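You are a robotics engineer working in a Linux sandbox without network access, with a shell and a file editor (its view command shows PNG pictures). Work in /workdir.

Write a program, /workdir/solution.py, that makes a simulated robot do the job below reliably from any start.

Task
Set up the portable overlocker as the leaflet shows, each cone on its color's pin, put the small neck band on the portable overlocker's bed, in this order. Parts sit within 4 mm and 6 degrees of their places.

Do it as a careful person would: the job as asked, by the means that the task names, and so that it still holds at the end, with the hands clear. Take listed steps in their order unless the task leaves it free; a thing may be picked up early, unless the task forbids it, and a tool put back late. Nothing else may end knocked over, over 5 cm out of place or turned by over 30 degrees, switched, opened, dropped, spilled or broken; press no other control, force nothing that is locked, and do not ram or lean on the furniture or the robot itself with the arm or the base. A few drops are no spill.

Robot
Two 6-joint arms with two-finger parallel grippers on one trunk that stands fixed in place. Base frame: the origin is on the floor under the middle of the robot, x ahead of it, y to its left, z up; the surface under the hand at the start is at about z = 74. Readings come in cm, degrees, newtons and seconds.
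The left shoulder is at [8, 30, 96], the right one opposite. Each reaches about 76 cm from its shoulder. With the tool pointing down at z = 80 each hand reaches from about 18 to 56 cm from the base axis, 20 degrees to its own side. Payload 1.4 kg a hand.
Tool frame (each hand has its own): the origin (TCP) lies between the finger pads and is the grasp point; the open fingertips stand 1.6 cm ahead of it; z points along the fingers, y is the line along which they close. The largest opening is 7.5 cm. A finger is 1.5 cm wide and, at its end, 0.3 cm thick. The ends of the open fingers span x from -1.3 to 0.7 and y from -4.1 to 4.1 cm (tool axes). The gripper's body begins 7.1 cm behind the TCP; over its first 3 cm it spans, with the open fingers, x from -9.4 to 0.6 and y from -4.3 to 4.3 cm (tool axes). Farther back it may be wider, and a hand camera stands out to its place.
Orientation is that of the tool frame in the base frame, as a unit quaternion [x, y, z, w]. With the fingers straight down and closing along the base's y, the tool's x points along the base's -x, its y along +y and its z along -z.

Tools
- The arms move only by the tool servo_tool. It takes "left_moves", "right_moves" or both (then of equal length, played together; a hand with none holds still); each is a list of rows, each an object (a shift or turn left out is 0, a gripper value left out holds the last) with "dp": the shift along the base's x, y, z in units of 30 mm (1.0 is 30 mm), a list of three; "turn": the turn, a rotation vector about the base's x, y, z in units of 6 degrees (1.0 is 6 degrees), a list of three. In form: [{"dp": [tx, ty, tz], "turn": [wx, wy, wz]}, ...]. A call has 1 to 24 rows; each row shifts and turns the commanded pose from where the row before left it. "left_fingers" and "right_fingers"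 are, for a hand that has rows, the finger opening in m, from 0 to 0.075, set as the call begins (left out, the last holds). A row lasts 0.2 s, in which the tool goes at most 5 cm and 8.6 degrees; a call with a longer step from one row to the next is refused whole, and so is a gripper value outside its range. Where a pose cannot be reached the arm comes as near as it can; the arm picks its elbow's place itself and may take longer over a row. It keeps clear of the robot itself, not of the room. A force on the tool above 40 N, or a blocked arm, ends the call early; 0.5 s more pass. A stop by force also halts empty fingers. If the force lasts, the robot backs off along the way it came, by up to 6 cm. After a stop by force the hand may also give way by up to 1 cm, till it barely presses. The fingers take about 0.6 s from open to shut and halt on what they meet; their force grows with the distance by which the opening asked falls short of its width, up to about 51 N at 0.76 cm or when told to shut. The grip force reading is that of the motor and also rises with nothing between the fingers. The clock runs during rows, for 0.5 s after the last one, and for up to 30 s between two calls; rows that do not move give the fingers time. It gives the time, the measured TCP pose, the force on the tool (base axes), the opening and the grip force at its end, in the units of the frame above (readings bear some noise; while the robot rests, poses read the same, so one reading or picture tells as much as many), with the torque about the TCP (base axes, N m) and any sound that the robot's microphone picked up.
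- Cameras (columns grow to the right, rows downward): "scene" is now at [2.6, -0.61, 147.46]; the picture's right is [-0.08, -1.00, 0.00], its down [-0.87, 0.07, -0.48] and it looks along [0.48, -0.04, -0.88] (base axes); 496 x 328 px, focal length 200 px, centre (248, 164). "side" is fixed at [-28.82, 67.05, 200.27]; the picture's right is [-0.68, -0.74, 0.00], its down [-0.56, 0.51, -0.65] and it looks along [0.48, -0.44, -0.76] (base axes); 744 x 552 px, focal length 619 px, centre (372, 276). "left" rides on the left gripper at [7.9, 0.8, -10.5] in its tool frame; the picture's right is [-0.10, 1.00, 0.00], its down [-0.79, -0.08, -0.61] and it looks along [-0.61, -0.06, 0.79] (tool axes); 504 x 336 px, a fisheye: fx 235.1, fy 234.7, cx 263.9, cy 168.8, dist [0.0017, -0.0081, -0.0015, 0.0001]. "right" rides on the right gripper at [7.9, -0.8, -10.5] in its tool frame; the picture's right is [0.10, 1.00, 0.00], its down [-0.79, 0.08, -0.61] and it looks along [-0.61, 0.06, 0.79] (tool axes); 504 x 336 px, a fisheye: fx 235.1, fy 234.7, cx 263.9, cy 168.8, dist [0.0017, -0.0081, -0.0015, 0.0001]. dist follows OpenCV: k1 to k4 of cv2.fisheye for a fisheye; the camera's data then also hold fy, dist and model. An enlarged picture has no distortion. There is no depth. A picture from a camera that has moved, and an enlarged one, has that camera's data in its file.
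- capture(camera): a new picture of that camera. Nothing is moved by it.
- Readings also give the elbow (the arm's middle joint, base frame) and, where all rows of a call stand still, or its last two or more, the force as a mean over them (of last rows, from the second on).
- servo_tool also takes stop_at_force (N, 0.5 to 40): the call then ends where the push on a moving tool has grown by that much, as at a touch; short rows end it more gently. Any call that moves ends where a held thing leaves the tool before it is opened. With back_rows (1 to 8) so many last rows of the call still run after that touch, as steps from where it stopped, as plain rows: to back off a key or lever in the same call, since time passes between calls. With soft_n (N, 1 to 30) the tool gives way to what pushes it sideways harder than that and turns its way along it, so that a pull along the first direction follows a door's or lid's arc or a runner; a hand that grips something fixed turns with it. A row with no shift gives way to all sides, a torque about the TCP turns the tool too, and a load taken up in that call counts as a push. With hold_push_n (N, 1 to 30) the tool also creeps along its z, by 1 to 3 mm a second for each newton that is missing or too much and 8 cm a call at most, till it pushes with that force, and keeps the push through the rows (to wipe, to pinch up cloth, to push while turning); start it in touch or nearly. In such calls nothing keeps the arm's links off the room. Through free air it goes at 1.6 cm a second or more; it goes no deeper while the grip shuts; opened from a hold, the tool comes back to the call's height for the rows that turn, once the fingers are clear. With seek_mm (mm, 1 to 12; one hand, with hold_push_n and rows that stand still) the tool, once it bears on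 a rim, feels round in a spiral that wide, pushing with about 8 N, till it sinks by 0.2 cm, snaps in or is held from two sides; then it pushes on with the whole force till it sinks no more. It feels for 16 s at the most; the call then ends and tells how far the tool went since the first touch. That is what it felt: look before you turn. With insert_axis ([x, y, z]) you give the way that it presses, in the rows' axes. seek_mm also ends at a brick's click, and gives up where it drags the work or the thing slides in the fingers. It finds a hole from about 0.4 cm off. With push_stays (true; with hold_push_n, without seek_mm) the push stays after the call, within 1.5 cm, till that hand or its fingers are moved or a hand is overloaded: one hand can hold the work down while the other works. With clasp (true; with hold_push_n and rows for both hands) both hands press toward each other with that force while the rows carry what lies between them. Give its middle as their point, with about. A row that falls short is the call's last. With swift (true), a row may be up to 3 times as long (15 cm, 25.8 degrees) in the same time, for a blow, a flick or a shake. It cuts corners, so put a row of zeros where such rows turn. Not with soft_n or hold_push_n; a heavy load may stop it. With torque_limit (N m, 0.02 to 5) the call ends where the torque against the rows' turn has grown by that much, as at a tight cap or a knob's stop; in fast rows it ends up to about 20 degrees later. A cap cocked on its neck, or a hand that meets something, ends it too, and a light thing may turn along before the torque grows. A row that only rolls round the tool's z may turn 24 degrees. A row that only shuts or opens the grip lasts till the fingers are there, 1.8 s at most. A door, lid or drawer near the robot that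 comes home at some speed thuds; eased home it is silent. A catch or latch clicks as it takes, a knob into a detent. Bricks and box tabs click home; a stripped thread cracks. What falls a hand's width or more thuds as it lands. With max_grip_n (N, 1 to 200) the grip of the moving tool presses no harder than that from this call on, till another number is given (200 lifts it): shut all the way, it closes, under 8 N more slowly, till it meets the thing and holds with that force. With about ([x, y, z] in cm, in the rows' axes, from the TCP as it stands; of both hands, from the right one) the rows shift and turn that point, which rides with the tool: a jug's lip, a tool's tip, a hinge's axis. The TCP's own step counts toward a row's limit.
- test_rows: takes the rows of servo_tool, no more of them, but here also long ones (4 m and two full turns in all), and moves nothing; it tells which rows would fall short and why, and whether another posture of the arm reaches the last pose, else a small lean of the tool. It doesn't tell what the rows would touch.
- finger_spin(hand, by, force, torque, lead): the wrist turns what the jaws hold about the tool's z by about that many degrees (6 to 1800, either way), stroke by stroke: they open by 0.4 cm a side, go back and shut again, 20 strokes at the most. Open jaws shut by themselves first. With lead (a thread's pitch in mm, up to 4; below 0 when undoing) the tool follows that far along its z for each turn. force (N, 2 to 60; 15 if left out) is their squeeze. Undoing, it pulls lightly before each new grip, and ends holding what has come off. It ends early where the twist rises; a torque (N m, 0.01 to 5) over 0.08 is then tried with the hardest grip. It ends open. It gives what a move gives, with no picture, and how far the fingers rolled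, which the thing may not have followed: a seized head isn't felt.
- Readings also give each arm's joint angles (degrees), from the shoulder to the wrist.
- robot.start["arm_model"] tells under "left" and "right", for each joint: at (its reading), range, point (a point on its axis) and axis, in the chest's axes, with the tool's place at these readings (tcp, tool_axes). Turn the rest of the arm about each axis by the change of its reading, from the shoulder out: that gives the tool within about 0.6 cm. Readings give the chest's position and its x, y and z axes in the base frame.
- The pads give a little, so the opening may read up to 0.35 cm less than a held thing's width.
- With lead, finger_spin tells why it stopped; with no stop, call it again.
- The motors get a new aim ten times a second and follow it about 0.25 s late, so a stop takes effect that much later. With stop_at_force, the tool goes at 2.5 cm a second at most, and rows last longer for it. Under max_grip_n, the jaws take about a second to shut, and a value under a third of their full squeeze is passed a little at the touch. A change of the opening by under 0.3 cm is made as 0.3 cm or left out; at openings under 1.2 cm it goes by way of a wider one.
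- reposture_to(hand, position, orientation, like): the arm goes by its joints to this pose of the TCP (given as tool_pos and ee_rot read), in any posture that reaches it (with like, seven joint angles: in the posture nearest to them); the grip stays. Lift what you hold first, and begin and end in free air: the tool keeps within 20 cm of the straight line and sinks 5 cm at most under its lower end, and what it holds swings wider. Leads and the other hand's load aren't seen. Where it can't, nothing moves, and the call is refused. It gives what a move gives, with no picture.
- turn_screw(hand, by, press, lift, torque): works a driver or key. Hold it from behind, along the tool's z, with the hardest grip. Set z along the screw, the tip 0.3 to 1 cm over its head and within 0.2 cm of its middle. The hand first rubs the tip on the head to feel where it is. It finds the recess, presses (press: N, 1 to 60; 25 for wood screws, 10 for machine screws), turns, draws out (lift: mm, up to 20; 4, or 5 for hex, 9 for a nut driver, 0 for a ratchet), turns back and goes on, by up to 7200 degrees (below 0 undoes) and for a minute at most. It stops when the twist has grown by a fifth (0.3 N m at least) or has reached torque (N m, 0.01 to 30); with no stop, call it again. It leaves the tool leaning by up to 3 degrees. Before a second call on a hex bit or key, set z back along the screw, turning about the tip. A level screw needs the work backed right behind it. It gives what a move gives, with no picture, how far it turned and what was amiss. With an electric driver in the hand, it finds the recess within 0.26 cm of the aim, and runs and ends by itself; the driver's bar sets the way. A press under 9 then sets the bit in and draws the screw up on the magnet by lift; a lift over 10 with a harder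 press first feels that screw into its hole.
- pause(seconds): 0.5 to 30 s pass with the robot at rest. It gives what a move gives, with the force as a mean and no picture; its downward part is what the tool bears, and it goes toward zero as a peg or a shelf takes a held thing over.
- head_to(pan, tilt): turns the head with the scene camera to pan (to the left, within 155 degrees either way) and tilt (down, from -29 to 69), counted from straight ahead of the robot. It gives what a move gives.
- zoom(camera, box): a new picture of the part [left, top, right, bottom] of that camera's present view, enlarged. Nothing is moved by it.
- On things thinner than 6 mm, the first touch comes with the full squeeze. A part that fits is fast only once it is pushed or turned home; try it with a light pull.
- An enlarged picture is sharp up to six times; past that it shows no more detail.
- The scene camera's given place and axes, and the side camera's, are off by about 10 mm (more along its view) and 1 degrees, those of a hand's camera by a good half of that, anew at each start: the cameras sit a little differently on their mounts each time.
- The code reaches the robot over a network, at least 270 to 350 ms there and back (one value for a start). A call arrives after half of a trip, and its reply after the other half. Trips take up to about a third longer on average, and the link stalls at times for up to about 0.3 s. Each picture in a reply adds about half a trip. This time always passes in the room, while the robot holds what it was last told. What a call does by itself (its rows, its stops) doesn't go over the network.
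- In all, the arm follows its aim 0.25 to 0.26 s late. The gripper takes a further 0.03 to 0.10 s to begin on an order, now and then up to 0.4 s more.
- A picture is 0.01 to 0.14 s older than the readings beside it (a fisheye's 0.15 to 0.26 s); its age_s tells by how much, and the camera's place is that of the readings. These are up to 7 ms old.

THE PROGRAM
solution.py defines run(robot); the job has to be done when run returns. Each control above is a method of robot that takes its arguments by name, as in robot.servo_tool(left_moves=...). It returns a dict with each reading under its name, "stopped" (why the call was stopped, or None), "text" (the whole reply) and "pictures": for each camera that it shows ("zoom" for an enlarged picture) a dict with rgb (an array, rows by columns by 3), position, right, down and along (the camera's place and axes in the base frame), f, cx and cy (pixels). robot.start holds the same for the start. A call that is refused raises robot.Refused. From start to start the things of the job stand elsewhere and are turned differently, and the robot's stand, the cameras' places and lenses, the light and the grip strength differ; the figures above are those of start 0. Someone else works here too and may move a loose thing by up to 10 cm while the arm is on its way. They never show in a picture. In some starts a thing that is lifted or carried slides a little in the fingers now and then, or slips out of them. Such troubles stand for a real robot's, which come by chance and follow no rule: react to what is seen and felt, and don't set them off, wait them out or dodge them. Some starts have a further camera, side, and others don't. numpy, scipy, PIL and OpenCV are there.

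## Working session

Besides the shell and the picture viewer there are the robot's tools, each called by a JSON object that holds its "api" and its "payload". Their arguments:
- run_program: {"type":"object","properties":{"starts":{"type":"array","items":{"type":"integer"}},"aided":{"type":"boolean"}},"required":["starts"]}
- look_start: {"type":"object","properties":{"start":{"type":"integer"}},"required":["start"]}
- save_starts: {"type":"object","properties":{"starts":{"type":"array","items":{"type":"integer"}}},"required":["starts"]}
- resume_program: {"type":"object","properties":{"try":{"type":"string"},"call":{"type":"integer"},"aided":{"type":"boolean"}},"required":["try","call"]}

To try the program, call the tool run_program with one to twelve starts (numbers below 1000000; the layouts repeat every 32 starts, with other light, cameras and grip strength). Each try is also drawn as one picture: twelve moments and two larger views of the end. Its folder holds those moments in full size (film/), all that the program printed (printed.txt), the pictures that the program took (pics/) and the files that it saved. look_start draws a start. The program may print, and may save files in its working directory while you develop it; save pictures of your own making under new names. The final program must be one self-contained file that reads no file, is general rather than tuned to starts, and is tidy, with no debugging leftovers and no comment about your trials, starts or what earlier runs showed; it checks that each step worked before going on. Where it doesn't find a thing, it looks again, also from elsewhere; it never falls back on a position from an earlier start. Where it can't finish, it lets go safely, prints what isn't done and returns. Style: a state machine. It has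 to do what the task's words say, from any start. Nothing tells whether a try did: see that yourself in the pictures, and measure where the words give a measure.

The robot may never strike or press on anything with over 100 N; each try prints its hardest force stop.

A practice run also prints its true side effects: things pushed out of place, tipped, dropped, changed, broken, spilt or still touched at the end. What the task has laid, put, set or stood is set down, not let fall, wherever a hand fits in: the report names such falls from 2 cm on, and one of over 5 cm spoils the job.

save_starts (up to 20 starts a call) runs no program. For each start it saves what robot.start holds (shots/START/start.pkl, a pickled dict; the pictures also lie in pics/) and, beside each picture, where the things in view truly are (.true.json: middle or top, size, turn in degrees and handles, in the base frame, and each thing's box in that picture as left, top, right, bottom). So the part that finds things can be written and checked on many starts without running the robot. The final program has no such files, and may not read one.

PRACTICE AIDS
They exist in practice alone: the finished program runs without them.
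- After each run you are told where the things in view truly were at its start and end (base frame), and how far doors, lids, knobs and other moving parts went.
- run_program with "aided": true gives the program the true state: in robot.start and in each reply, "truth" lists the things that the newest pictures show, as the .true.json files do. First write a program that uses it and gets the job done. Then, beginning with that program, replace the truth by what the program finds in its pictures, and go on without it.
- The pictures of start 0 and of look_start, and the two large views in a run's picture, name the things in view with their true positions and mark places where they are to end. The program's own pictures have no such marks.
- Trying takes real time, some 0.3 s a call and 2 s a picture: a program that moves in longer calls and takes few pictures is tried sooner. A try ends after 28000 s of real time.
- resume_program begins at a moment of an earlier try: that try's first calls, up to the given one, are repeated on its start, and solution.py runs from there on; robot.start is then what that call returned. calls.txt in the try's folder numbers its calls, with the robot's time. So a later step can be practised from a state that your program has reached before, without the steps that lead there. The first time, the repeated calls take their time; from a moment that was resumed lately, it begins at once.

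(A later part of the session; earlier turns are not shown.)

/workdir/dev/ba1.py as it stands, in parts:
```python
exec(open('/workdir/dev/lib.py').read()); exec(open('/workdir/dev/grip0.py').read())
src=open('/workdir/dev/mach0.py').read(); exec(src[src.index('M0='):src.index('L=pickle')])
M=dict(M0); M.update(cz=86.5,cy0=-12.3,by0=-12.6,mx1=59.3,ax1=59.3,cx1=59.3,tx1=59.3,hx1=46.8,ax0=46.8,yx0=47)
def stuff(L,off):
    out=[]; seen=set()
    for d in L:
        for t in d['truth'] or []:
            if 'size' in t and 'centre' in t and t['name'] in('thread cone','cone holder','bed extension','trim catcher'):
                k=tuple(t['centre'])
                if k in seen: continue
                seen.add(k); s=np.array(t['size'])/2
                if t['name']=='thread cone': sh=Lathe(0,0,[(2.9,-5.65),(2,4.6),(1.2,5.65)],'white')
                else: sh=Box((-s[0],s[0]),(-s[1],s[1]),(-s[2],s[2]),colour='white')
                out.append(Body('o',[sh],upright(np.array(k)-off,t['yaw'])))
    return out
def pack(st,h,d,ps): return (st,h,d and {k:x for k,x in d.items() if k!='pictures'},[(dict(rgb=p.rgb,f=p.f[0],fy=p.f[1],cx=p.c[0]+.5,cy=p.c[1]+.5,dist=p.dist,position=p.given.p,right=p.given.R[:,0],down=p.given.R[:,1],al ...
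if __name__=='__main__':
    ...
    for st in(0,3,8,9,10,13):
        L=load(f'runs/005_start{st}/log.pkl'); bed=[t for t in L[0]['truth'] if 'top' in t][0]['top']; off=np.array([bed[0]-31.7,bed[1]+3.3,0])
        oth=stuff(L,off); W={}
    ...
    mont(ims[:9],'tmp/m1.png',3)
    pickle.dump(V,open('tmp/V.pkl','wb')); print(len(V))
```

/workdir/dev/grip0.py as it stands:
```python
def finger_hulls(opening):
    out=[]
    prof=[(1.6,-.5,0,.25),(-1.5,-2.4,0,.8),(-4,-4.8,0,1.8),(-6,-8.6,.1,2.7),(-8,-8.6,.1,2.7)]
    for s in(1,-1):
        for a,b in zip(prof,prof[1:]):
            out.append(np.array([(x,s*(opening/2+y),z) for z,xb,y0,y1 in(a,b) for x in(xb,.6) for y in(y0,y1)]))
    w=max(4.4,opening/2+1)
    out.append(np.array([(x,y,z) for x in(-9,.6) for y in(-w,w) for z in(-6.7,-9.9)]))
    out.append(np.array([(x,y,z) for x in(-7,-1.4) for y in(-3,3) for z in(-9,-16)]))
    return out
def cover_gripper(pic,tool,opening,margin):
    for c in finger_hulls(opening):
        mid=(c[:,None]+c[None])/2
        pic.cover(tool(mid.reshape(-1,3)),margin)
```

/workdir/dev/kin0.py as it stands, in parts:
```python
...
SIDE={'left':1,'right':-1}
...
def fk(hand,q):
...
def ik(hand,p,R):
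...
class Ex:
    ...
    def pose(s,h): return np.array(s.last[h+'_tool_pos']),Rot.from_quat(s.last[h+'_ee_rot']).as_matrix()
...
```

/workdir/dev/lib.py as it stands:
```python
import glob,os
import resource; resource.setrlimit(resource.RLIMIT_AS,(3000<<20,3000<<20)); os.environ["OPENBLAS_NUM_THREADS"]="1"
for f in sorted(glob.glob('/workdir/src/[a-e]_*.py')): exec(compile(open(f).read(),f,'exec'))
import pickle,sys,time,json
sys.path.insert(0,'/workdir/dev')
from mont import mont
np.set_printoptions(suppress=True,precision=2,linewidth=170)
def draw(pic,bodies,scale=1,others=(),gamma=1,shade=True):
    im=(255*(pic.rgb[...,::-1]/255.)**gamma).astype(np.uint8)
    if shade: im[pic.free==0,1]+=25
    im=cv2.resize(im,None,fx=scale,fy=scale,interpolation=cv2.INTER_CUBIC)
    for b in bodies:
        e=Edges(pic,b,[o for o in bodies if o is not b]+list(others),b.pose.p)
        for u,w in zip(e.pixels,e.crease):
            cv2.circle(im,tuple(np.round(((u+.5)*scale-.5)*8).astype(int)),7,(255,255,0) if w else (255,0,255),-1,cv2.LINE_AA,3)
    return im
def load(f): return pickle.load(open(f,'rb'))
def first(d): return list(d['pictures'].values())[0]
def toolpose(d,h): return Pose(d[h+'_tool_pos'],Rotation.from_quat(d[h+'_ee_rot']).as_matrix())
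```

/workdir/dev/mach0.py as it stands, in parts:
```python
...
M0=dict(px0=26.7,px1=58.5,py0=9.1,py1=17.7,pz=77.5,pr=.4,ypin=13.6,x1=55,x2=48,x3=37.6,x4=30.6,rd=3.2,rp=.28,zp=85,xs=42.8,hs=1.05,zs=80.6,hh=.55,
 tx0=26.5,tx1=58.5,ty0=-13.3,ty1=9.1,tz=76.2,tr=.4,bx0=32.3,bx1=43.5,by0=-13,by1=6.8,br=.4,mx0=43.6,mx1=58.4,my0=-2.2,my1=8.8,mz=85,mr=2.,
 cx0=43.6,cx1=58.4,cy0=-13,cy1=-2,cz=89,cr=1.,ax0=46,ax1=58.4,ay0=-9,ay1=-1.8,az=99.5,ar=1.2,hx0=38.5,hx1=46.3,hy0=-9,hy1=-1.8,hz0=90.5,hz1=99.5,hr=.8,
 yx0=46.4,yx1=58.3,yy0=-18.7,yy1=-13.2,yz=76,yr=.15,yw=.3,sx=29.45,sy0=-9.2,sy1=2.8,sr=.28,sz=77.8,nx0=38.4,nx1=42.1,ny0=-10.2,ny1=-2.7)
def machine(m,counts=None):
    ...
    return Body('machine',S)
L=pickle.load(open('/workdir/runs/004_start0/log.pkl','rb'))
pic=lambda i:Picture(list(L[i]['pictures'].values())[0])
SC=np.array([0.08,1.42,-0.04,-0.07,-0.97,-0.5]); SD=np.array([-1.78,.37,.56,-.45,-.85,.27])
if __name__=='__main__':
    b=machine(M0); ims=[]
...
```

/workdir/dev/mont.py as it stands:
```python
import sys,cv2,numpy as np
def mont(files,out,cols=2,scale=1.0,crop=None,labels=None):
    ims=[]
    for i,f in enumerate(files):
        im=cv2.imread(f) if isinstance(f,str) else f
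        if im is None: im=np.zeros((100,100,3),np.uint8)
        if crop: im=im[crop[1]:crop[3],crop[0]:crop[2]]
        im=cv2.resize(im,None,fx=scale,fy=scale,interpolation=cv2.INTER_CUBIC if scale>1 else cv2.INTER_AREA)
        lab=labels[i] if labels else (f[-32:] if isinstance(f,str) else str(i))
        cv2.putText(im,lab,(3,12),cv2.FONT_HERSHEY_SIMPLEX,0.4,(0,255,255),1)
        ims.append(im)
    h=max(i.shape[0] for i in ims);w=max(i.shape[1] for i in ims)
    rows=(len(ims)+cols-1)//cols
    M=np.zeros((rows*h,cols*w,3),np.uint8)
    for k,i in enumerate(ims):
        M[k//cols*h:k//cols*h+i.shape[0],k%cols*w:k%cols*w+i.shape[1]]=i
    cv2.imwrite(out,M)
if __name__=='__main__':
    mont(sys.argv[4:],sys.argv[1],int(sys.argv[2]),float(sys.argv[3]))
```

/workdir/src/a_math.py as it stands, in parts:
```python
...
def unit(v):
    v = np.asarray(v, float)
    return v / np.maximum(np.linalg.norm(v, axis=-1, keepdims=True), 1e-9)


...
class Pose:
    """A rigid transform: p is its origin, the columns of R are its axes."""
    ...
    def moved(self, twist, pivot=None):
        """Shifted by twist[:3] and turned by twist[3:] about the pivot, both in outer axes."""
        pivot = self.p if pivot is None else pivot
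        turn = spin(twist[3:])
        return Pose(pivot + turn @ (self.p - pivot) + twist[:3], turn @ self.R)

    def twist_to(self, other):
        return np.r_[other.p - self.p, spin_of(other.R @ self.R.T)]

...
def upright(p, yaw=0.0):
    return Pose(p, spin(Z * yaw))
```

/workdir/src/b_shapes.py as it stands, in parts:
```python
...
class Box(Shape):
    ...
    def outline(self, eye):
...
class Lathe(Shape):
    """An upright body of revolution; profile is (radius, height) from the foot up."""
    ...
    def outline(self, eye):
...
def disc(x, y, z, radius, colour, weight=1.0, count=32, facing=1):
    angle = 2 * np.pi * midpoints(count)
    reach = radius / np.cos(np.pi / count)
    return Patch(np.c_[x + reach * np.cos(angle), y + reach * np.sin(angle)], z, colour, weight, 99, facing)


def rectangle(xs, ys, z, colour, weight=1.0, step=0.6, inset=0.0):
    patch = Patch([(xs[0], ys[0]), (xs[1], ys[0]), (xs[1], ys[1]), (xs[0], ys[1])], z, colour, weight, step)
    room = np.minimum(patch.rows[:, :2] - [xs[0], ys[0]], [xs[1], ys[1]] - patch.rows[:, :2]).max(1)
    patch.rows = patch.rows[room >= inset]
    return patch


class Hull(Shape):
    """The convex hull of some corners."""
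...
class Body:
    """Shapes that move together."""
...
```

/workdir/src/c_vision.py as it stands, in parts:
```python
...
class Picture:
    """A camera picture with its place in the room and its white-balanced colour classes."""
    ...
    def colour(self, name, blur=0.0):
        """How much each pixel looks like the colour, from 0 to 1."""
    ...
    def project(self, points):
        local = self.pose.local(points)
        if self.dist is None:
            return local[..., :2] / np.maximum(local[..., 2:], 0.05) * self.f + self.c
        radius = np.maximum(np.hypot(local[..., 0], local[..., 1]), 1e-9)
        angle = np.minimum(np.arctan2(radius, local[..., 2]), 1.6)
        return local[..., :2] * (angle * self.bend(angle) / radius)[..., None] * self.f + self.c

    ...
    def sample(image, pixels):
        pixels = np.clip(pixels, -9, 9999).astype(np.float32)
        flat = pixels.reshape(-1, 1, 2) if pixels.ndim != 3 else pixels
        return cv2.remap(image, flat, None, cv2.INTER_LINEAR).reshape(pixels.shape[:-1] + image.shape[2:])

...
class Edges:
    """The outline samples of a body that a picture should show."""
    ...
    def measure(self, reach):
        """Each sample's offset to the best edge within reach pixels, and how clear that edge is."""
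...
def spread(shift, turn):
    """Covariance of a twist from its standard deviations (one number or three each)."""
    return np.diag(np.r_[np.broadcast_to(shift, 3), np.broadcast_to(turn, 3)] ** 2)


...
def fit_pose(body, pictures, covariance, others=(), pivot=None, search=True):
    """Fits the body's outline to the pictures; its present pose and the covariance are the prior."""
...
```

View /workdir/tmp/m1.png

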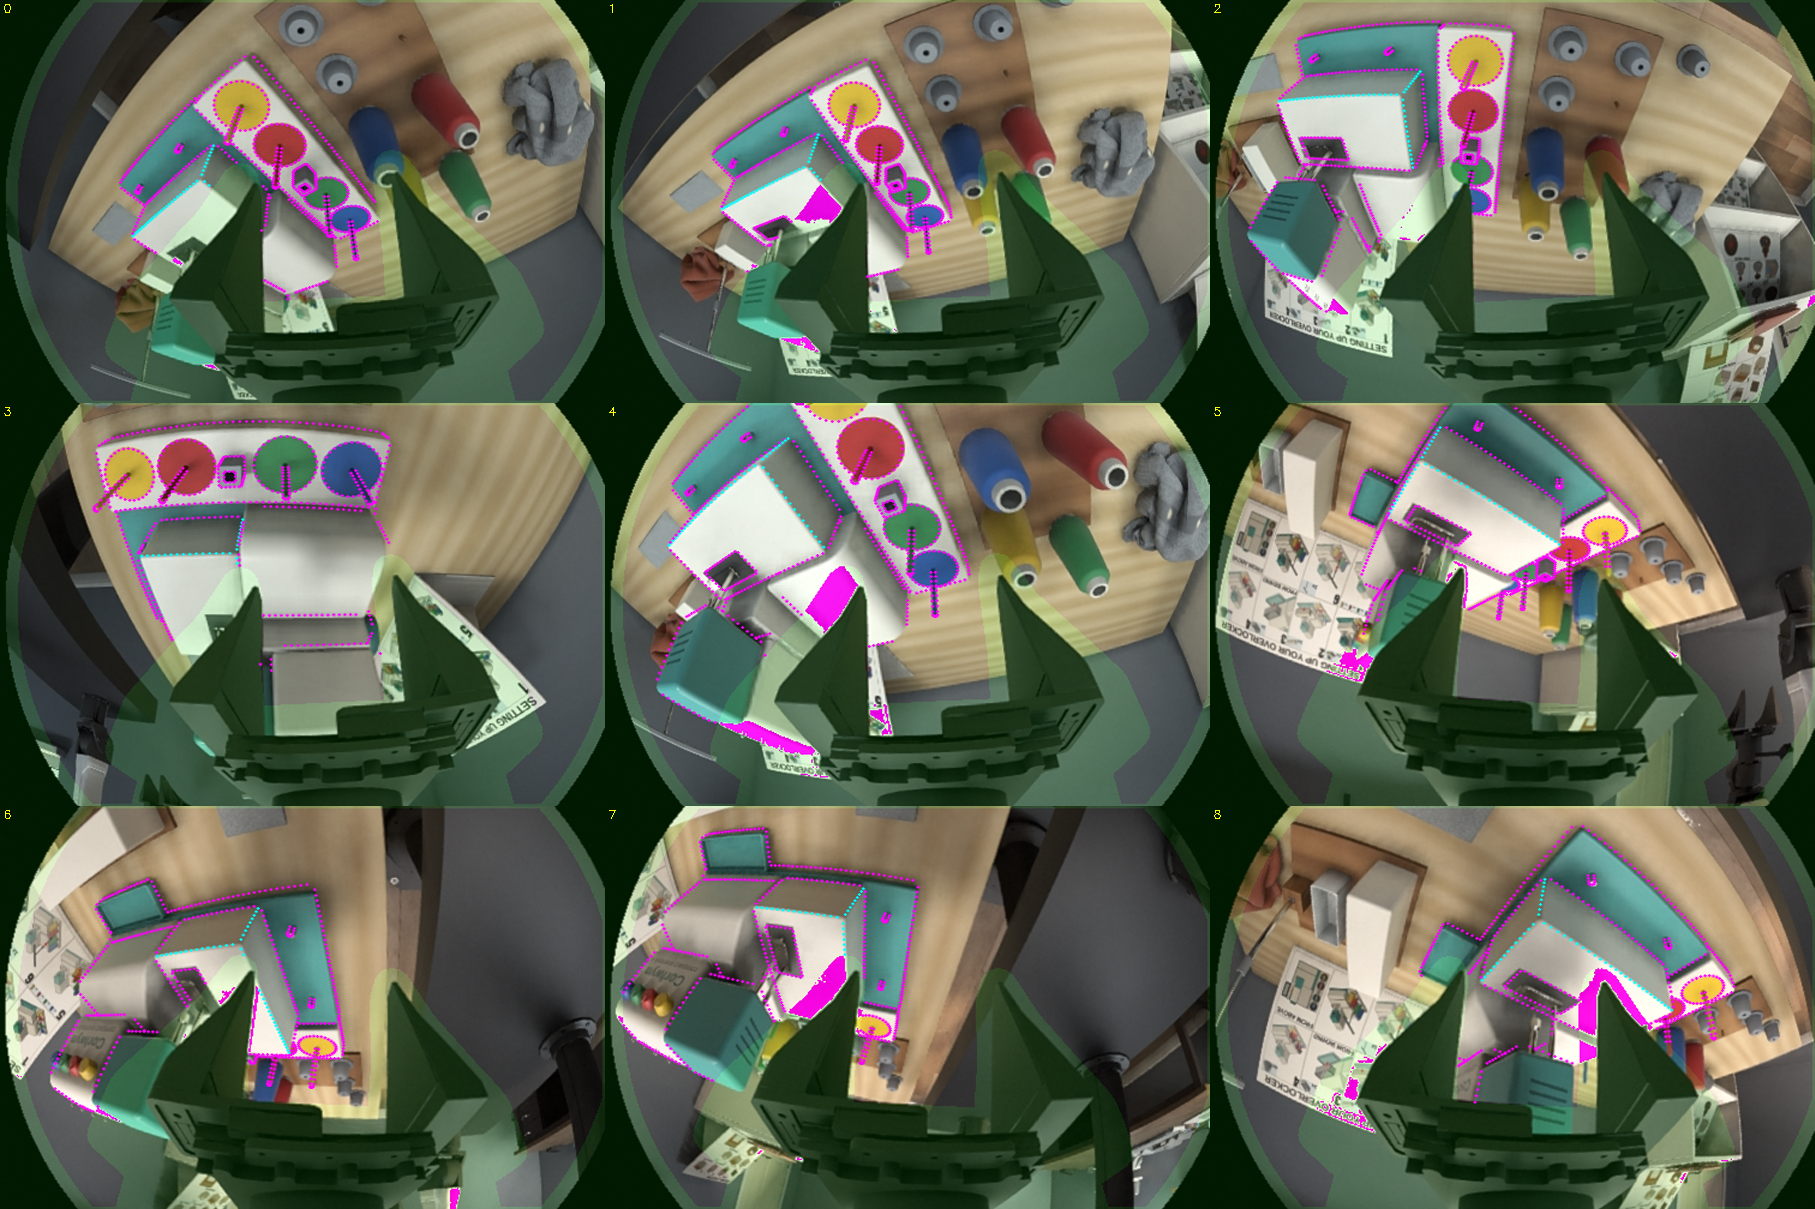

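```bash
cd /workdir; sed -i 's/if shade: im\[pic.free==0,1\]+=25/if shade: im[pic.free==0,1]=np.minimum(im[pic.free==0,1],235)+20/' dev/lib.py
cat > dev/ba2.py <<'E'
exec(open('/workdir/dev/lib.py').read()); exec(open('/workdir/dev/grip0.py').read())
src=open('/workdir/dev/mach0.py').read(); exec(src[src.index('M0='):src.index('L=pickle')])
M=dict(M0); M.update(cz=86.5,cy0=-12.3,by0=-12.6,mx1=59.3,ax1=59.3,cx1=59.3,tx1=59.3,hx1=46.8,ax0=46.8,yx0=47)
M.update(k0=2.6,kz0=.5,k1=2.85,kz1=1.,k2=1.95,kz2=9.7,k3=1.7,kz3=10.2,kc=1.2,kh=.85,kb=2.4,f0=2.35,fz=.3,f1=1.8,f2=1.35,fh=.4,ea=2.75,eb=9.6,er=.3,ta=5.5,tb=2.25,trr=.4,tw=.25)
if os.path.exists('tmp/M.pkl'): M.update(load('tmp/M.pkl'))
def mv(sh,k):
    return sh
def parts(m):
    g=type('o',(),m)
    cone=lambda c:[Lathe(0,0,[(g.k0,g.kz0),(g.k1,g.kz1),(g.k2,g.kz2),(g.k3,g.kz3)],c,foot=.5),Lathe(0,0,[(g.kc,g.kz3),(g.kc,11.3)],'white',foot=0,step=.4),Lathe(0,0,[(g.kb,0),(g.kb,g.kz0)],'white',.3),disc(0,0,11.3,g.kh,'dark',count=14)]
    return dict(cone=cone,holder=[Lathe(0,0,[(g.f0,0),(g.f0,g.fz)],'grey',foot=.5),Lathe(0,0,[(g.f1,g.fz),(g.f2,3.4)],'grey',crease=.5,foot=0),disc(0,0,3.4,g.fh,'dark',count=10)],
      ext=[Box((-g.ea,g.ea),(-g.eb,g.eb),(0,7.3),g.er,'white',crease=.3)],trim=[Box((-g.ta,g.ta),(-g.tb,g.tb),(0,4),g.trr,'grey',step=.5)])
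def bodies(m,things):
    P=parts(m); out=[machine(m)]
    for k,c,p,yaw in things: out.append(Body(k,P[k](c) if k=='cone' else P[k],upright(p,yaw)))
    return out
def things_of(st):
    L=load(f'runs/005_start{st}/log.pkl'); bed=[t for t in L[0]['truth'] if 'top' in t][0]['top']; off=np.array([bed[0]-31.7,bed[1]+3.3,0])
    out=[];seen=set(); pic=Picture([first(d) for d in L if d['tag']=='scene_cones'][0],[200]*3)
    for t in L[0]['truth']:
        k={'thread cone':'cone','cone holder':'holder','bed extension':'ext','trim catcher':'trim'}.get(t['name'])
        if not k or t['tilt']>1: continue
        c=None
        if k=='cone':
            u=pic.project(np.array([t['centre']]))+np.array([[a,b] for a in range(-25,26,5) for b in range(-25,26,5)]); c=max(CONE_COLOURS,key=lambda n:Picture.sample(pic.colour(n),u).sum())
        out.append((k,c,np.array(t['centre'][:2]+[t['foot_top_z'][0]])-off,t['yaw']))
    extra=[(dict(first(d)),off) for d in L if d['tag'] in('scene_ext','scene_hold','scene_cones')]
    return out,extra
if __name__=='__main__':
    V=load('tmp/V.pkl'); TH={}; EX={}
    for st in(0,3,8,9,10,13): TH[st],EX[st]=things_of(st)
    for v in V:
        if v[1]=='scene' and len(v[3])==4:
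            for d,off in EX[v[0]]:
                d['position']=d['position']-off; v[3].append((d,v[3][0][1],v[3][0][2],None))
    keys=list(M); Mi=dict(M)
    for reach in eval(sys.argv[1]):
        base={st:bodies(M,TH[st]) for st in TH}; H=np.eye(len(keys))/.5**2; gvec=np.array([Mi[k]-M[k] for k in keys])/.5**2; keep=[]; tot=[]
        pert={st:[bodies({**M,k:M[k]+1e-4},TH[st]) for k in keys] for st in (0,)}[0]
        pb={}
        for j,k in enumerate(keys):
            P2=parts({**M,k:M[k]+1e-4}); pb[j]=(pert[j][0],P2)
        nm=len(M0)
        for vi,v in enumerate(V):
            if v[1]!='scene' and vi%2: keep.append(None); continue
            A=[];B=[];r=[];w=[]
            for d,pp,pR,free in v[3]:
                p=Picture(d,[200]*3); p.pose=Pose(pp,pR)
                if free is not None: p.free=free
                for bi,b in enumerate(base[v[0]]):
                    e=Edges(p,b,[o for o in base[v[0]] if o is not b],np.array([40,0,78.]))
                    if not len(e): continue
                    off,cl=e.measure(reach*(1.6 if v[1]=='scene' else 1)); J=np.zeros((len(e),len(keys)))
                    for j in (range(nm) if bi==0 else range(nm,len(keys))):
                        if bi==0: b2=pb[j][0]
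                        else: k,c,_,_=TH[v[0]][bi-1]; b2=Body(k,pb[j][1][k](c) if k=='cone' else pb[j][1][k],b.pose)
                        if bi and keys[j][0]!={'cone':'k','holder':'f','ext':'e','trim':'t'}[k]: continue
                        rows=b2.outline(p.pose.p)[0]
                        if len(rows)<=e.index.max(): continue
                        dd=rows[e.index,:3]-e.points
                        if np.abs(dd).max()<1e-2: J[:,j]=(e.motion_across[:,:3]*dd).sum(1)/1e-4
                    A.append(e.motion_across);B.append(J);r.append(off);w.append(e.weights*cl)
            A,B,r,w=np.vstack(A),np.vstack(B),np.concatenate(r),np.concatenate(w)
            w=w/(1+(r/(.45*reach))**2)**2; tot.append(np.average(np.minimum(np.abs(r),2),weights=w))
            Haa=(A.T*w)@A; Hab=(A.T*w)@B; ga=(A.T*w)@r; Hi=np.linalg.inv(Haa)
            H+=(B.T*w)@B-Hab.T@Hi@Hab; gvec+=(B.T*w)@r-Hab.T@Hi@ga; keep.append((Hi,Hab,ga))
        dx=np.linalg.solve(H,gvec)
        for k,x in zip(keys,dx): M[k]=float(M[k]+x)
        for k in keys:
            if k in('pr','tr','br','mr','cr','ar','hr','yr','er','trr'): M[k]=max(M[k],.02)
        for v,kp in zip(V,keep):
            if kp is None: continue
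            D=Pose().moved(kp[0]@(kp[2]-kp[1]@dx),np.array([40,0,78.])).inv()
            for i,(d,pp,pR,free) in enumerate(v[3]):
                q=D@Pose(pp,pR); v[3][i]=(d,q.p,q.R,free)
        print(reach,np.mean(tot),np.abs(dx).max(),flush=True)
    pickle.dump(M,open('tmp/M.pkl','wb')); pickle.dump(V,open('tmp/V.pkl','wb'))
    print({k:round(v,2) for k,v in M.items()})
    v=V[0]; ims=[]
    for d,pp,pR,free in v[3][1:]:
        p=Picture(d,[200]*3); p.pose=Pose(pp,pR); ims.append(draw(p,bodies(M,TH[0]),1.3))
    mont(ims,'tmp/m1.png',3)
E
time timeout 570 python3 dev/ba2.py "(5,4,3,3,2,2)"
```

```text
5 0.5902634256719174 0.6190450029410683
4 0.34094272441130913 0.501919075451235
3 0.27402958865034655 0.24261535549467678
3 0.2668230169106466 0.29001602289655354
2 0.2244098736784816 0.1573975690687812
2 0.22162697433129888 0.1638719961814753
{'px0': 26.63, 'px1': 58.49, 'py0': 9.05, 'py1': 17.58, 'pz': 77.54, 'pr': 0.27, 'ypin': 13.7, 'x1': 54.89, 'x2': 47.89, 'x3': 37.5, 'x4': 30.5, 'rd': 3.27, 'rp': 0.29, 'zp': 84.97, 'xs': 42.69, 'hs': 1.08, 'zs': 80.73, 'hh': 0.54, 'tx0': 26.57, 'tx1': 59.25, 'ty0': -13.29, 'ty1': 8.92, 'tz': 76.42, 'tr': 0.79, 'bx0': 32.47, 'bx1': 43.61, 'by0': -12.75, 'by1': 6.47, 'br': 0.27, 'mx0': 43.67, 'mx1': 58.55, 'my0': -2.41, 'my1': 8.73, 'mz': 84.87, 'mr': 0.77, 'cx0': 43.41, 'cx1': 59.56, 'cy0': -12.81, 'cy1': -2.07, 'cz': 86.49, 'cr': 1.53, 'ax0': 46.8, 'ax1': 59.39, 'ay0': -9.31, 'ay1': -2.08, 'az': 99.58, 'ar': 1.78, 'hx0': 38.98, 'hx1': 46.84, 'hy0': -9.26, 'hy1': -2.35, 'hz0': 90.71, 'hz1': 99.54, 'hr': 0.6, 'yx0': 47.11, 'yx1': 57.91, 'yy0': -18.63, 'yy1': -12.89, 'yz': 76.18, 'yr': 0.02, 'yw': 0.3, 'sx': 29.56, 'sy0': -9.28, 'sy1': 2.72, 'sr': 0.3, 'sz': 77.6, 'nx0': 38.53, 'nx1': 42.12, 'ny0': -10.78, 'ny1': -2.8, 'k0': 2.77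, 'kz0': 1.09, 'k1': 2.83, 'kz1': 1.48, 'k2': 2.04, 'kz2': 9.78, 'k3': 2.0, 'kz3': 9.88, 'kc': 1.17, 'kh': 0.81, 'kb': 2.34, 'f0': 2.38, 'fz': 0.47, 'f1': 2.27, 'f2': 1.21, 'fh': 0.33, 'ea': 2.75, 'eb': 9.59, 'er': 0.38, 'ta': 5.2, 'tb': 2.07, 'trr': 0.02, 'tw': 0.25}
real	3m5.161s
user	3m4.817s
sys	0m0.532s
```

View /workdir/tmp/m1.png

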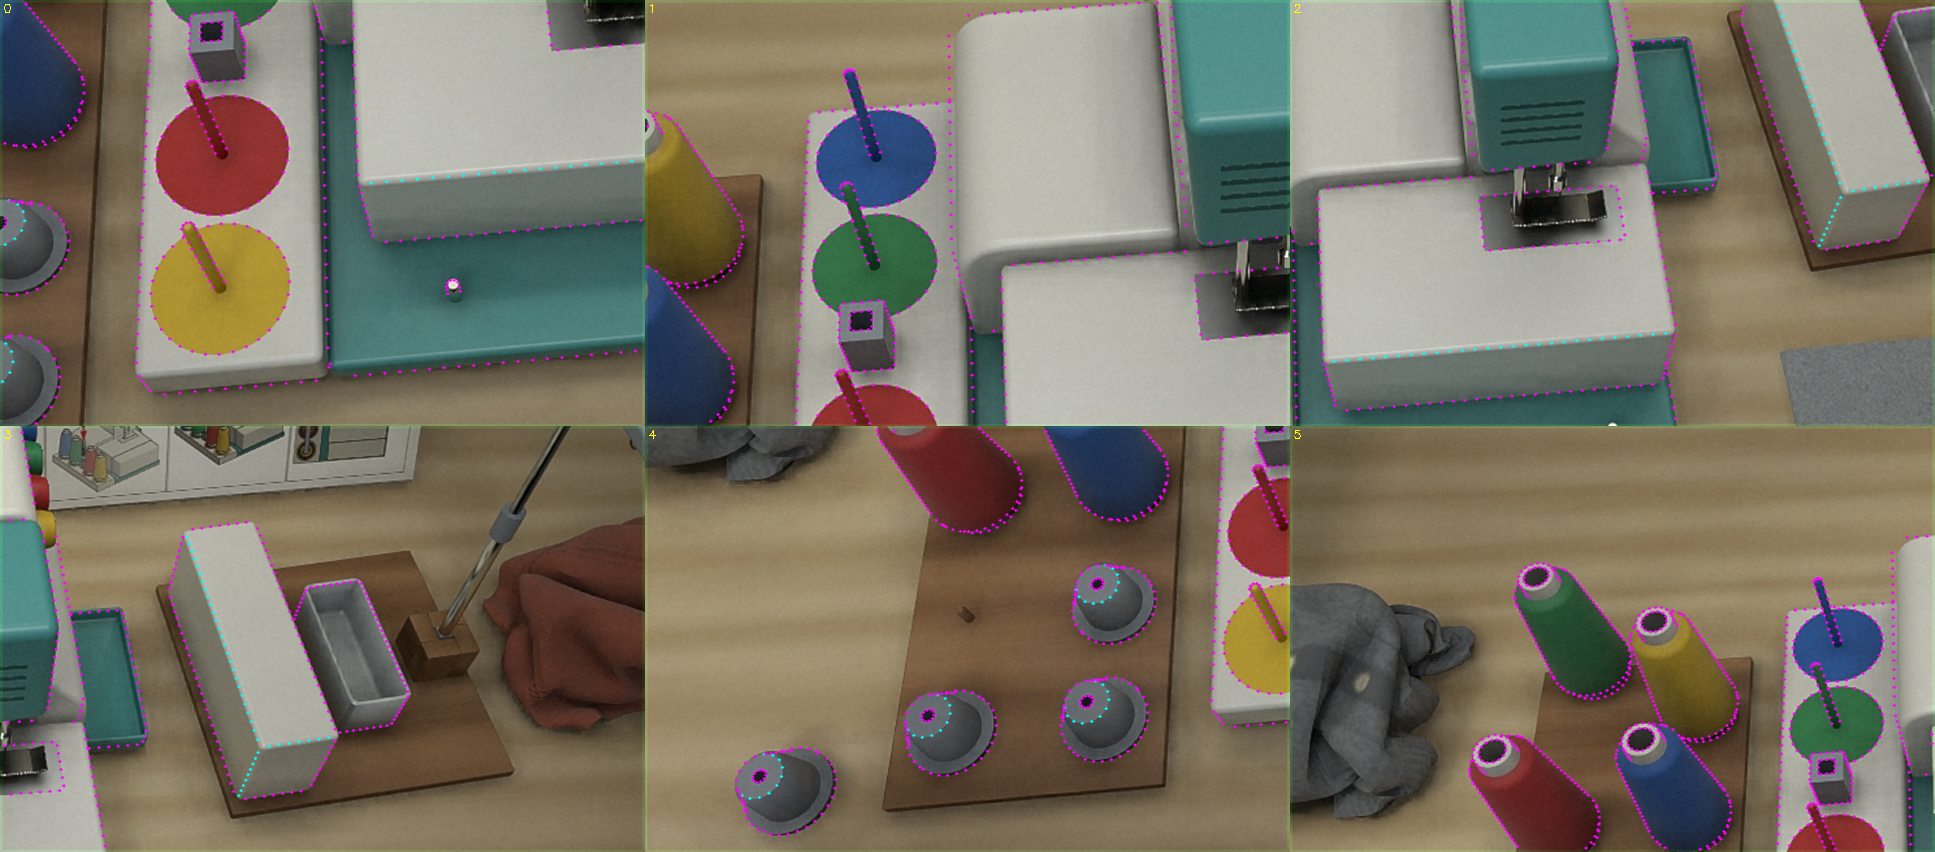

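```bash
cd /workdir
cat > src/d_models.py <<'E'


# --------------------------------------------------------------------------- the things of the job

# The overlocker's frame lies on the table under the tree's socket, with x along the row of pins.
PINS = {'blue': 12.2, 'green': 5.2, 'red': -5.2, 'yellow': -12.2}
PLATE_TOP, PIN_TOP, SOCKET_TOP, BASE_TOP, BED_TOP = 3.5, 11.0, 6.7, 2.2, 9.5


def machine_shapes():
    shapes = [
        Box((-16.07, 15.8), (-4.65, 3.88), (0, PLATE_TOP), 0.27, 'white'),
        Box((-16.13, 16.4), (-27.0, -4.78), (0, 2.4), 0.75, 'teal', 0.7),
        Box((-10.23, 0.9), (-26.45, -7.23), (BASE_TOP, BED_TOP), 0.27, 'white', crease=0.3),
        Hull([(x, y, z) for x in (1, 15.8) for y, z in ((-16, 2), (-5, 2), (-5, 8), (-5.8, 10), (-8, 10.9), (-16, 10.9))]),
        Box((0.8, 16.8), (-26.5, -15.8), (BASE_TOP, 12.5), 1.5, weight=0),
        Box((4.1, 16.7), (-23.0, -15.8), (11, 25.55), 1.7, 'white', 0.3, foot=0),
        Box((-3.72, 4.14), (-22.96, -16.05), (16.7, 25.54), 0.6, 'teal', foot=1),
        Box((-2.6, 0.3), (-23.4, -17.8), (BED_TOP, 10.6), weight=0),
        Box((-1.8, 0.3), (-21.3, -17.8), (BED_TOP, 16.7), weight=0),
        Box((5, 15), (-24.6, -23), (20.5, 23.5), weight=0),
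        Box((16, 17.9), (-23, -16), (9, 16), weight=0),
        Box((4.0, 15.3), (-32.33, -26.6), (0.2, 2.2), 0.05, 'teal', foot=0),
        Box((-1.08, 1.08), (-1.08, 1.08), (PLATE_TOP, SOCKET_TOP), 0, 'grey', step=0.4, foot=1),
        rectangle((-0.54, 0.54), (-0.54, 0.54), SOCKET_TOP, 'dark', step=0.35)]
    for colour, x in PINS.items():
        shapes += [disc(x, 0, PLATE_TOP, 3.28, colour),
                   Lathe(x, 0, [(0.29, PLATE_TOP), (0.29, PIN_TOP - 0.2), (0.15, PIN_TOP)], colour, foot=0, step=0.8)]
    return shapes + [Lathe(-13.15, y, [(0.3, BASE_TOP), (0.3, 3.6)], 'metal', 0.5, foot=0) for y in (-23, -11)]


def cone_shapes(colour):
    return [Lathe(0, 0, [(2.6, 0.75), (2.84, 1.3), (2.03, 9.7), (1.75, 10.15)], colour, foot=0.5),
            Lathe(0, 0, [(1.17, 10.15), (1.17, 11.3)], 'white', foot=0, step=0.4),
            Lathe(0, 0, [(2.35, 0), (2.35, 0.75)], 'white', 0.3),
            disc(0, 0, 11.3, 0.81, 'dark', count=14)]


def holder_shapes():
    return [Lathe(0, 0, [(2.38, 0), (2.38, 0.4)], 'grey', foot=0.5),
            Lathe(0, 0, [(1.85, 0.4), (1.25, 3.4)], 'grey', crease=0.5, foot=0),
            disc(0, 0, 3.4, 0.36, 'dark', count=10)]


def extension_shapes():
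    return [Box((-9.6, 9.6), (-2.75, 2.75), (0, 7.3), 0.35, 'white', crease=0.3)]


def catcher_shapes():
    return [Box((-5.5, 5.5), (-2.25, 2.25), (0, 4), 0.1, 'grey', step=0.5)]
E
cat > dev/arm1.py <<'E'
exec(open('/workdir/dev/lib.py').read())
import kin0
from scipy.optimize import least_squares
if not os.path.exists('tmp/A.pkl'):
    V=load('tmp/V.pkl'); A=[]; b=Body('m',machine_shapes(),Pose([42.7,13.7,74]))
    for v in V:
        if v[1]=='scene': continue
        d,pp,pR,free=v[3][0]; p=Picture(d,[200]*3); p.pose=Pose(pp,pR); p.free=free
        T=toolpose(v[2],v[1]); off=np.array(first(load(f'runs/005_start{v[0]}/log.pkl')[0])['position'])*0 if 0 else None
        f=fit_pose(b,[p],spread(.5,1),(),p.pose([0,0,13]),search=False)
        A.append((v[0],v[1],v[2],p.given.p,p.given.R,(f.pose.inv()@p.pose if 0 else b.pose@f.pose.inv()@p.pose).p,(b.pose@f.pose.inv()@p.pose).R,f.quality,f.information))
    pickle.dump(A,open('tmp/A.pkl','wb'))
A=load('tmp/A.pkl')
OFF={0:(0,0,0),3:(5,-5,0),8:(5,5,0),9:(-5,5,0),10:(5,-5,0),13:(0,0,0)}
for h in('left','right'):
    M=[toolpose(a[2],h).inv()@Pose(a[3]+OFF[a[0]],a[4]) for a in A if a[1]==h]
    print(h,np.mean([m.p for m in M],0).round(3),np.std([m.p for m in M],0),np.round(Rotation.from_matrix([m.R for m in M]).mean().as_rotvec(degrees=True),2))
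MOUNT={h:Pose(np.mean([(toolpose(a[2],h).inv()@Pose(a[3]+OFF[a[0]],a[4])).p for a in A if a[1]==h],0),Rotation.from_matrix([(toolpose(a[2],h).inv()@Pose(a[3],a[4])).R for a in A if a[1]==h]).mean().as_matrix()) for h in('left','right')}
def F(h,q): p,R,_=kin0.fk(h,q); return Pose(p,R)
def torques(h,q):
    # gravity torque about each joint from a rough mass model, N m
    def U(q):
        p,R,(S,E,P,W)=kin0.fk(h,q); return 9.81e-2*(1.2*(S+E)[2]/2+1.0*(E+P)[2]/2+.4*W[2]+.7*(W+R[:,2]*7)[2])
    return np.array([-(U(q+np.eye(6)[j]*.01)-U(q))/np.radians(.01) for j in range(6)])
for st in OFF:
  for h in('left','right'):
    D=[a for a in A if a[0]==st and a[1]==h and a[7]>.6]
    Q=[];TT=[];W=[]
    for a in D:
        T=Pose(a[3]+OFF[st],a[4])@MOUNT[h].inv(); Q.append(kin0.ik(h,T.p,T.R)); TT.append(Pose(a[5]+OFF[st],a[6]))
    TQ=[torques(h,q) for q in Q]
    def res(x,mode):
        r=[]
        for q,t,tq in zip(Q,TT,TQ):
            dq=x[:6]+(x[12:18]*tq if mode else 0)
            c=F(h,q+dq)@MOUNT[h]@Pose().moved(x[6:12]); tw=(c@MOUNT[h].inv()).twist_to(t@MOUNT[h].inv()); r.append(tw)
        return np.array(r)
    for mode in(0,1):
        s=least_squares(lambda x:np.r_[(res(x,mode)/[.1,.1,.1,.3,.3,.3]).ravel(),x/np.r_[[3]*6,[.4]*3,[.6]*3,[1]*6]],np.zeros(18),loss='soft_l1')
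        print(st,h[0],len(D),'rms',res(s.x,mode).std(0),'dq',s.x[:6].round(1),'mnt',s.x[6:12].round(1),s.x[13:17].round(2) if mode else '')
E
time timeout 500 python3 dev/arm1.py
```

```text
left [  7.93   0.79 -10.46] [0.05 0.06 0.02] [-28.45 -31.35  91.75]
right [  7.93  -0.77 -10.46] [0.05 0.06 0.03] [-30.58 -27.7   81.08]
0 l 14 rms [0.1  0.25 0.24 0.25 0.19 0.12] dq [ 1.4 -1.6  1.4 -2.5  1.6  1.9] mnt [-0.7 -0.2 -1.8 -0.1  0.1  0.2] 
0 l 14 rms [0.09 0.24 0.08 0.29 0.3  0.11] dq [ 1.2 -2.4  3.5 -2.6  1.4  1.8] mnt [-0.7 -0.2 -1.7 -0.1  0.2  0.3] [ 0.15 -0.47  0.46  0.96]
0 r 14 rms [0.11 0.16 0.27 0.29 0.33 0.21] dq [ 1.2 -1.8  1.8 -2.7 -0.3 -3.1] mnt [-0.1  0.6 -1.   0.1 -0.5 -0.4] 
0 r 14 rms [0.09 0.16 0.15 0.43 0.41 0.21] dq [ 1.4 -2.6  3.7 -2.5 -0.  -2.9] mnt [-0.1  0.4 -0.9 -0.2 -0.3 -0.3] [ 0.24 -0.51  0.52  1.38]
3 l 14 rms [0.08 0.32 0.25 0.23 0.21 0.16] dq [ 1.8 -1.6  1.8 -3.5  2.7  1.3] mnt [-0.  -0.2  0.2 -0.3  0.7  0.4] 
3 l 14 rms [0.07 0.31 0.12 0.26 0.32 0.15] dq [ 1.8 -2.6  3.3 -3.5  2.6  1.3] mnt [-0.1 -0.2  0.3 -0.3  0.8  0.4] [ 0.15 -0.36  0.55  0.82]
3 r 14 rms [0.14 0.06 0.15 0.22 0.19 0.2 ] dq [ 0.8  0.4 -0.2  0.5  1.8  1.5] mnt [ 0.4 -0.1  0.5 -0.2 -0.2 -0.3] 
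3 r 14 rms [0.14 0.06 0.15 0.22 0.18 0.2 ] dq [ 0.8  0.2 -0.8  0.5  1.9  1.5] mnt [ 0.4 -0.1  0.6 -0.3 -0.1 -0.2] [0.04 0.14 0.19 0.01]
8 l 14 rms [0.05 0.05 0.1  0.26 0.12 0.13] dq [ 0.1  0.1 -0.2  0.  -1.  -4. ] mnt [-0.3 -0.2 -0.3 -0.   0.2  0.5] 
8 l 14 rms [0.05 0.05 0.09 0.25 0.14 0.13] dq [ 0.1 -0.1 -0.9  0.1 -1.  -4. ] mnt [-0.3 -0.3 -0.3  0.   0.2  0.5] [ 0.02  0.14  0.15 -0.04]
8 r 14 rms [0.14 0.16 0.25 0.28 0.2  0.17] dq [ 1.1 -1.5  1.9 -3.1 -0.2  2.9] mnt [-0.   0.7 -0.  -0.5 -0.3 -0.1] 
8 r 14 rms [0.13 0.16 0.09 0.35 0.33 0.16] dq [ 1.2 -2.9  4.5 -3.2  0.1  3.1] mnt [-0.1  0.7  0.  -0.6 -0.2  0.1] [ 0.27 -0.59  0.55  0.44]
9 l 14 rms [0.11 0.2  0.23 0.24 0.16 0.1 ] dq [-1.7  1.1 -0.6  2.1 -2.2  2.6] mnt [ 0.2  0.6 -0.  -0.1 -0.3 -0.6] 
9 l 14 rms [0.08 0.21 0.13 0.21 0.24 0.1 ] dq [-1.7  1.9 -5.3  2.5 -2.1  2.6] mnt [ 0.2  0.6 -0.  -0.3 -0.3 -0.5] [-0.11  1.06 -1.07 -0.54]
9 r 14 rms [0.08 0.24 0.11 0.14 0.2  0.21] dq [-1.   1.8 -1.4  2.6  1.4 -1.9] mnt [ 0.6 -0.2  0.1  0.7  0.1 -0.2] 
9 r 14 rms [0.08 0.22 0.09 0.18 0.13 0.21] dq [-1.   1.8 -2.9  2.7  1.3 -1.9] mnt [ 0.6 -0.2  0.2  0.8  0.  -0.3] [-0.02  0.33  0.21 -0.85]
10 l 14 rms [0.09 0.23 0.22 0.24 0.21 0.13] dq [ 0.3 -1.4  1.5 -2.3 -1.2  1.1] mnt [-0.5 -0.2 -0.4  0.1  0.2  0.3] 
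10 l 14 rms [0.08 0.23 0.13 0.25 0.27 0.11] dq [ 0.2 -2.2  2.9 -2.1 -1.3  1.1] mnt [-0.5 -0.3 -0.2 -0.   0.3  0.4] [ 0.12 -0.36  0.71  1.44]
10 r 14 rms [0.15 0.11 0.16 0.19 0.22 0.27] dq [ 0.3 -1.1  0.7 -1.3 -0.2  1.8] mnt [ 0.2  0.3 -0.2  0.2 -0.5 -0.4] 
10 r 14 rms [0.15 0.11 0.1  0.17 0.3  0.25] dq [ 0.4 -2.   0.6 -1.1 -0.1  1.9] mnt [ 0.2  0.2 -0.1  0.  -0.5 -0.4] [0.27 0.01 0.17 1.3 ]
13 l 14 rms [0.05 0.09 0.12 0.18 0.07 0.12] dq [ 0.2  0.4 -0.2  0.7  0.5 -0.6] mnt [ 0.3 -0.3 -0.3 -0.1 -0.1 -0.2] 
13 l 14 rms [0.05 0.08 0.08 0.15 0.12 0.12] dq [ 0.2  0.6 -3.6  1.   0.6 -0.6] mnt [ 0.3 -0.4 -0.2 -0.1 -0.2 -0.3] [-0.02  0.72 -0.2  -0.5 ]
13 r 14 rms [0.15 0.1  0.19 0.32 0.24 0.28] dq [ 0.6 -0.7  0.9 -1.1  0.8  1.3] mnt [-0.3 -0.2 -1.3 -0.5 -0.5 -0.1] 
13 r 14 rms [0.15 0.1  0.14 0.35 0.26 0.28] dq [ 0.7 -1.3  1.4 -1.   1.   1.4] mnt [-0.4 -0.2 -1.2 -0.6 -0.3  0. ] [ 0.16 -0.15  0.35 -0.06]
real	0m14.288s
user	0m14.169s
sys	0m0.124s
```

```bash
cd /workdir; cat > dev/arm2.py <<'E'
src=open('/workdir/dev/arm1.py').read(); exec(src[:src.index('for st in OFF:')].replace("    print(h,np.mean","    0 and print(h,np.mean"))
from scipy.optimize import minimize
def jac(h,q):
    T=F(h,q); return np.array([T.twist_to(F(h,q+np.eye(6)[j]*.01))/.01 for j in range(6)]).T
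def feats(h,q,d):
    T=F(h,q); J=jac(h,q); tq=torques(h,q); G={}
    for j in range(6): G[f'dq{j}']=J[:,[j]]
    for j in range(1,5): G[f'grav{j}']=J[:,[j]]*tq[j]
    for j in range(6): G[f'sin{j}']=J[:,[j]]*np.array([np.sin(np.radians(q[j])),np.cos(np.radians(q[j]))])
    cq=kin0.ik(h,*d['cmd'][h]); e=cq-q
    for j in range(6): G[f'lag{j}']=J[:,[j]]*np.tanh(e[j]/.1)
    z=np.zeros((3,3))
    G['tshift']=np.vstack([T.R,z]); G['trot']=np.vstack([z,T.R]); G['bshift']=np.vstack([np.eye(3),z])
    G['brot']=np.vstack([np.radians(np.cross(np.eye(3),T.p-[6,30*kin0.SIDE[h],92]).T),np.eye(3)])
    G['wrot']=np.vstack([z,np.eye(3)])
    _,_,(S,E,P,W)=kin0.fk(h,q)
    G['link']=np.vstack([np.array([unit(E-S),unit(P-E),unit(W-P)]).T,z])
    for j in range(6): G[f'rq{j}']=np.r_[np.zeros(3),J[3:,j]][:,None]
    return G
DS=[]
for st in OFF:
  for h in('left','right'):
    D=[a for a in A if a[0]==st and a[1]==h and a[7]>.6]; y=[];Gs=[];Ns=[]
    for a in D:
        T=Pose(a[3]+OFF[st],a[4])@MOUNT[h].inv(); q=kin0.ik(h,T.p,T.R); tt=Pose(a[5]+OFF[st],a[6])@MOUNT[h].inv()
        y.append(T.twist_to(tt)); Gs.append(feats(h,q,a[2])); Ns.append(np.linalg.inv(a[8]))
    DS.append((st,h,np.concatenate(y),{k:np.vstack([g[k] for g in Gs]) for k in Gs[0]},Ns))
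keys=list(DS[0][3]); 
from scipy.linalg import block_diag
KK=[[g[k]@g[k].T for k in keys]+[np.kron(np.eye(len(N)),np.diag([1,1,1,0,0,0.])),np.kron(np.eye(len(N)),np.diag([0,0,0,1,1,1.])),block_diag(*N)] for _,_,_,g,N in DS]
names=keys+['np','nr','meas']
def nll(x):
    s=np.exp(2*x); v=0; gr=np.zeros(len(x))
    for (st,h,y,g,N),K in zip(DS,KK):
        C=sum(a*k for a,k in zip(s,K)); Ci=np.linalg.inv(C); al=Ci@y; v+=.5*y@al+.5*np.linalg.slogdet(C)[1]
        Wm=Ci-np.outer(al,al); gr+=np.array([(Wm*k).sum()*a for a,k in zip(s,K)])
    return v,gr
r=minimize(nll,np.full(len(names),-1.),jac=True,method='L-BFGS-B',bounds=[(-6,2)]*len(names)); s=np.exp(r.x)
print(r.fun,{k:round(float(v),2) for k,v in zip(names,s) if v>.02})
for (st,h,y,g,N),K in zip(DS,KK):
    C=sum(a*a*k for a,k in zip(s,K)); Ci=np.linalg.inv(C); al=Ci@y
    loo=np.array([np.linalg.solve(Ci[i:i+6,i:i+6],al[i:i+6]) for i in range(0,len(y),6)])
    print(st,h[0],'loo',np.sqrt((loo**2).mean(0)),' '.join(f"{k}{np.round(s[j]**2*g[k].T@al,1)}" for j,k in enumerate(keys) if s[j]>.25))
print(np.sqrt(np.diag(np.mean([n for d in DS for n in d[4]],0))))
E
time timeout 500 python3 dev/arm2.py
```

```text
-1450.2102357100857 {'dq1': 0.28, 'dq2': 0.38, 'dq3': 2.11, 'dq4': 1.3, 'dq5': 2.25, 'grav3': 0.25, 'sin0': 0.13, 'sin5': 0.05, 'lag4': 0.08, 'lag5': 0.05, 'tshift': 0.45, 'trot': 0.31, 'bshift': 0.57, 'brot': 0.38, 'wrot': 0.32, 'rq1': 0.13, 'rq2': 0.13, 'rq3': 0.13, 'rq5': 0.04, 'np': 0.04, 'nr': 0.07, 'meas': 0.67}
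0 l loo [0.06 0.07 0.05 0.11 0.11 0.11] dq1[0.1] dq2[-0.3] dq3[-2.2] dq4[1.2] dq5[1.1] tshift[ 1.  -0.4 -1. ] trot[ 0.1  0.2 -0. ] bshift[-1.1 -0.  -0. ] brot[ 0.2 -0.4 -0.4] wrot[-0.2 -0.4 -0.1]
0 r loo [0.06 0.09 0.14 0.22 0.18 0.18] dq1[-0.1] dq2[-0.3] dq3[-2.3] dq4[-0.8] dq5[-4.1] tshift[ 0.3 -0.4 -0.6] trot[ 0.1 -0.2 -0.1] bshift[-1.1  0.   0.3] brot[-0.5 -0.2 -0.2] wrot[-0.2 -0.2 -0.1]
3 l loo [0.05 0.08 0.08 0.13 0.11 0.13] dq1[0.1] dq2[-0.3] dq3[-3.4] dq4[1.9] dq5[0.6] tshift[-0.5  0.4  0.4] trot[-0.3 -0.1 -0. ] bshift[-1.5 -0.1  0.3] brot[ 0.7 -0.  -0.5] wrot[-0.1 -0.5 -0.1]
3 r loo [0.13 0.08 0.16 0.22 0.21 0.21] dq1[0.1] dq2[-0.1] dq3[1.] dq4[1.7] dq5[1.] tshift[-0.1  0.4  0.3] trot[ 0.1 -0.2  0. ] bshift[ 0.4  0.3 -0.2] brot[-0.1 -0.3  0.4] wrot[ 0.1 -0.3 -0. ]
8 l loo [0.05 0.07 0.1  0.21 0.16 0.12] dq1[0.4] dq2[-0.5] dq3[0.5] dq4[-1.2] dq5[-4.3] tshift[ 0.4 -0.1 -0.1] trot[-0.2  0.1  0.1] bshift[ 0.1 -0.1 -0.1] brot[ 0.2 -0.3  0.1] wrot[-0.1 -0.7  0.2]
8 r loo [0.12 0.11 0.11 0.13 0.19 0.16] dq1[0.1] dq2[-0.4] dq3[-2.2] dq4[-0.6] dq5[2.] tshift[-0.8 -0.1 -0.3] trot[-0.3 -0.3  0. ] bshift[-1.1 -0.2  0. ] brot[-0.2 -0.2 -0. ] wrot[ 0.2 -0.5 -0.2]
9 l loo [0.05 0.07 0.05 0.18 0.13 0.11] dq1[0.1] dq2[0.2] dq3[2.8] dq4[-2.5] dq5[3.5] tshift[-0.4 -0.  -0.4] trot[ 0.1 -0.1 -0.1] bshift[ 1.1  0.6 -0.2] brot[ 0.2 -0.2  0.6] wrot[-0.1 -0.1  0.3]
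9 r loo [0.09 0.08 0.12 0.17 0.16 0.21] dq1[0.2] dq2[-0.1] dq3[2.8] dq4[0.6] dq5[-1.1] tshift[0.2 0.6 0.1] trot[ 0.6  0.7 -0. ] bshift[ 1.   0.  -0.1] brot[-0.5 -0.3 -0.1] wrot[ 0.2 -0.1  0.1]
10 l loo [0.07 0.07 0.1  0.18 0.19 0.1 ] dq1[0.2] dq2[-0.3] dq3[-2.2] dq4[-1.7] dq5[0.6] tshift[ 0.2 -0.3 -0. ] trot[-0.   0.4 -0. ] bshift[-1.1  0.2  0.2] brot[ 0.6 -0.2  0.3] wrot[-0.2 -0.3  0. ]
10 r loo [0.13 0.07 0.1  0.16 0.13 0.26] dq1[-0.1] dq2[-0.3] dq3[-1.] dq4[-0.6] dq5[1.4] tshift[-0.1 -0.  -0.1] trot[0.2 0.2 0. ] bshift[-0.5  0.  -0. ] brot[-0.5 -0.4 -0.2] wrot[ 0.  -0.3 -0.2]
13 l loo [0.05 0.08 0.07 0.11 0.08 0.12] dq1[0.1] dq2[-0.3] dq3[1.5] dq4[0.2] dq5[-0.5] tshift[ 0.4  0.3 -0.1] trot[ 0.4 -0.  -0. ] bshift[ 0.5 -0.  -0.2] brot[ 0.3 -0.2 -0.2] wrot[-0.2 -0.4  0.2]
13 r loo [0.16 0.08 0.15 0.27 0.17 0.29] dq1[0.3] dq2[0.] dq3[-1.] dq4[0.3] dq5[1.1] tshift[ 0.9 -0.5 -0.6] trot[-0.  -0.6  0. ] bshift[-0.4 -0.   0.3] brot[-0.4 -0.5 -0.1] wrot[ 0.1 -0.5 -0. ]
[0.1  0.09 0.12 0.2  0.22 0.16]
real	0m1.704s
user	0m1.660s
sys	0m0.044s
```

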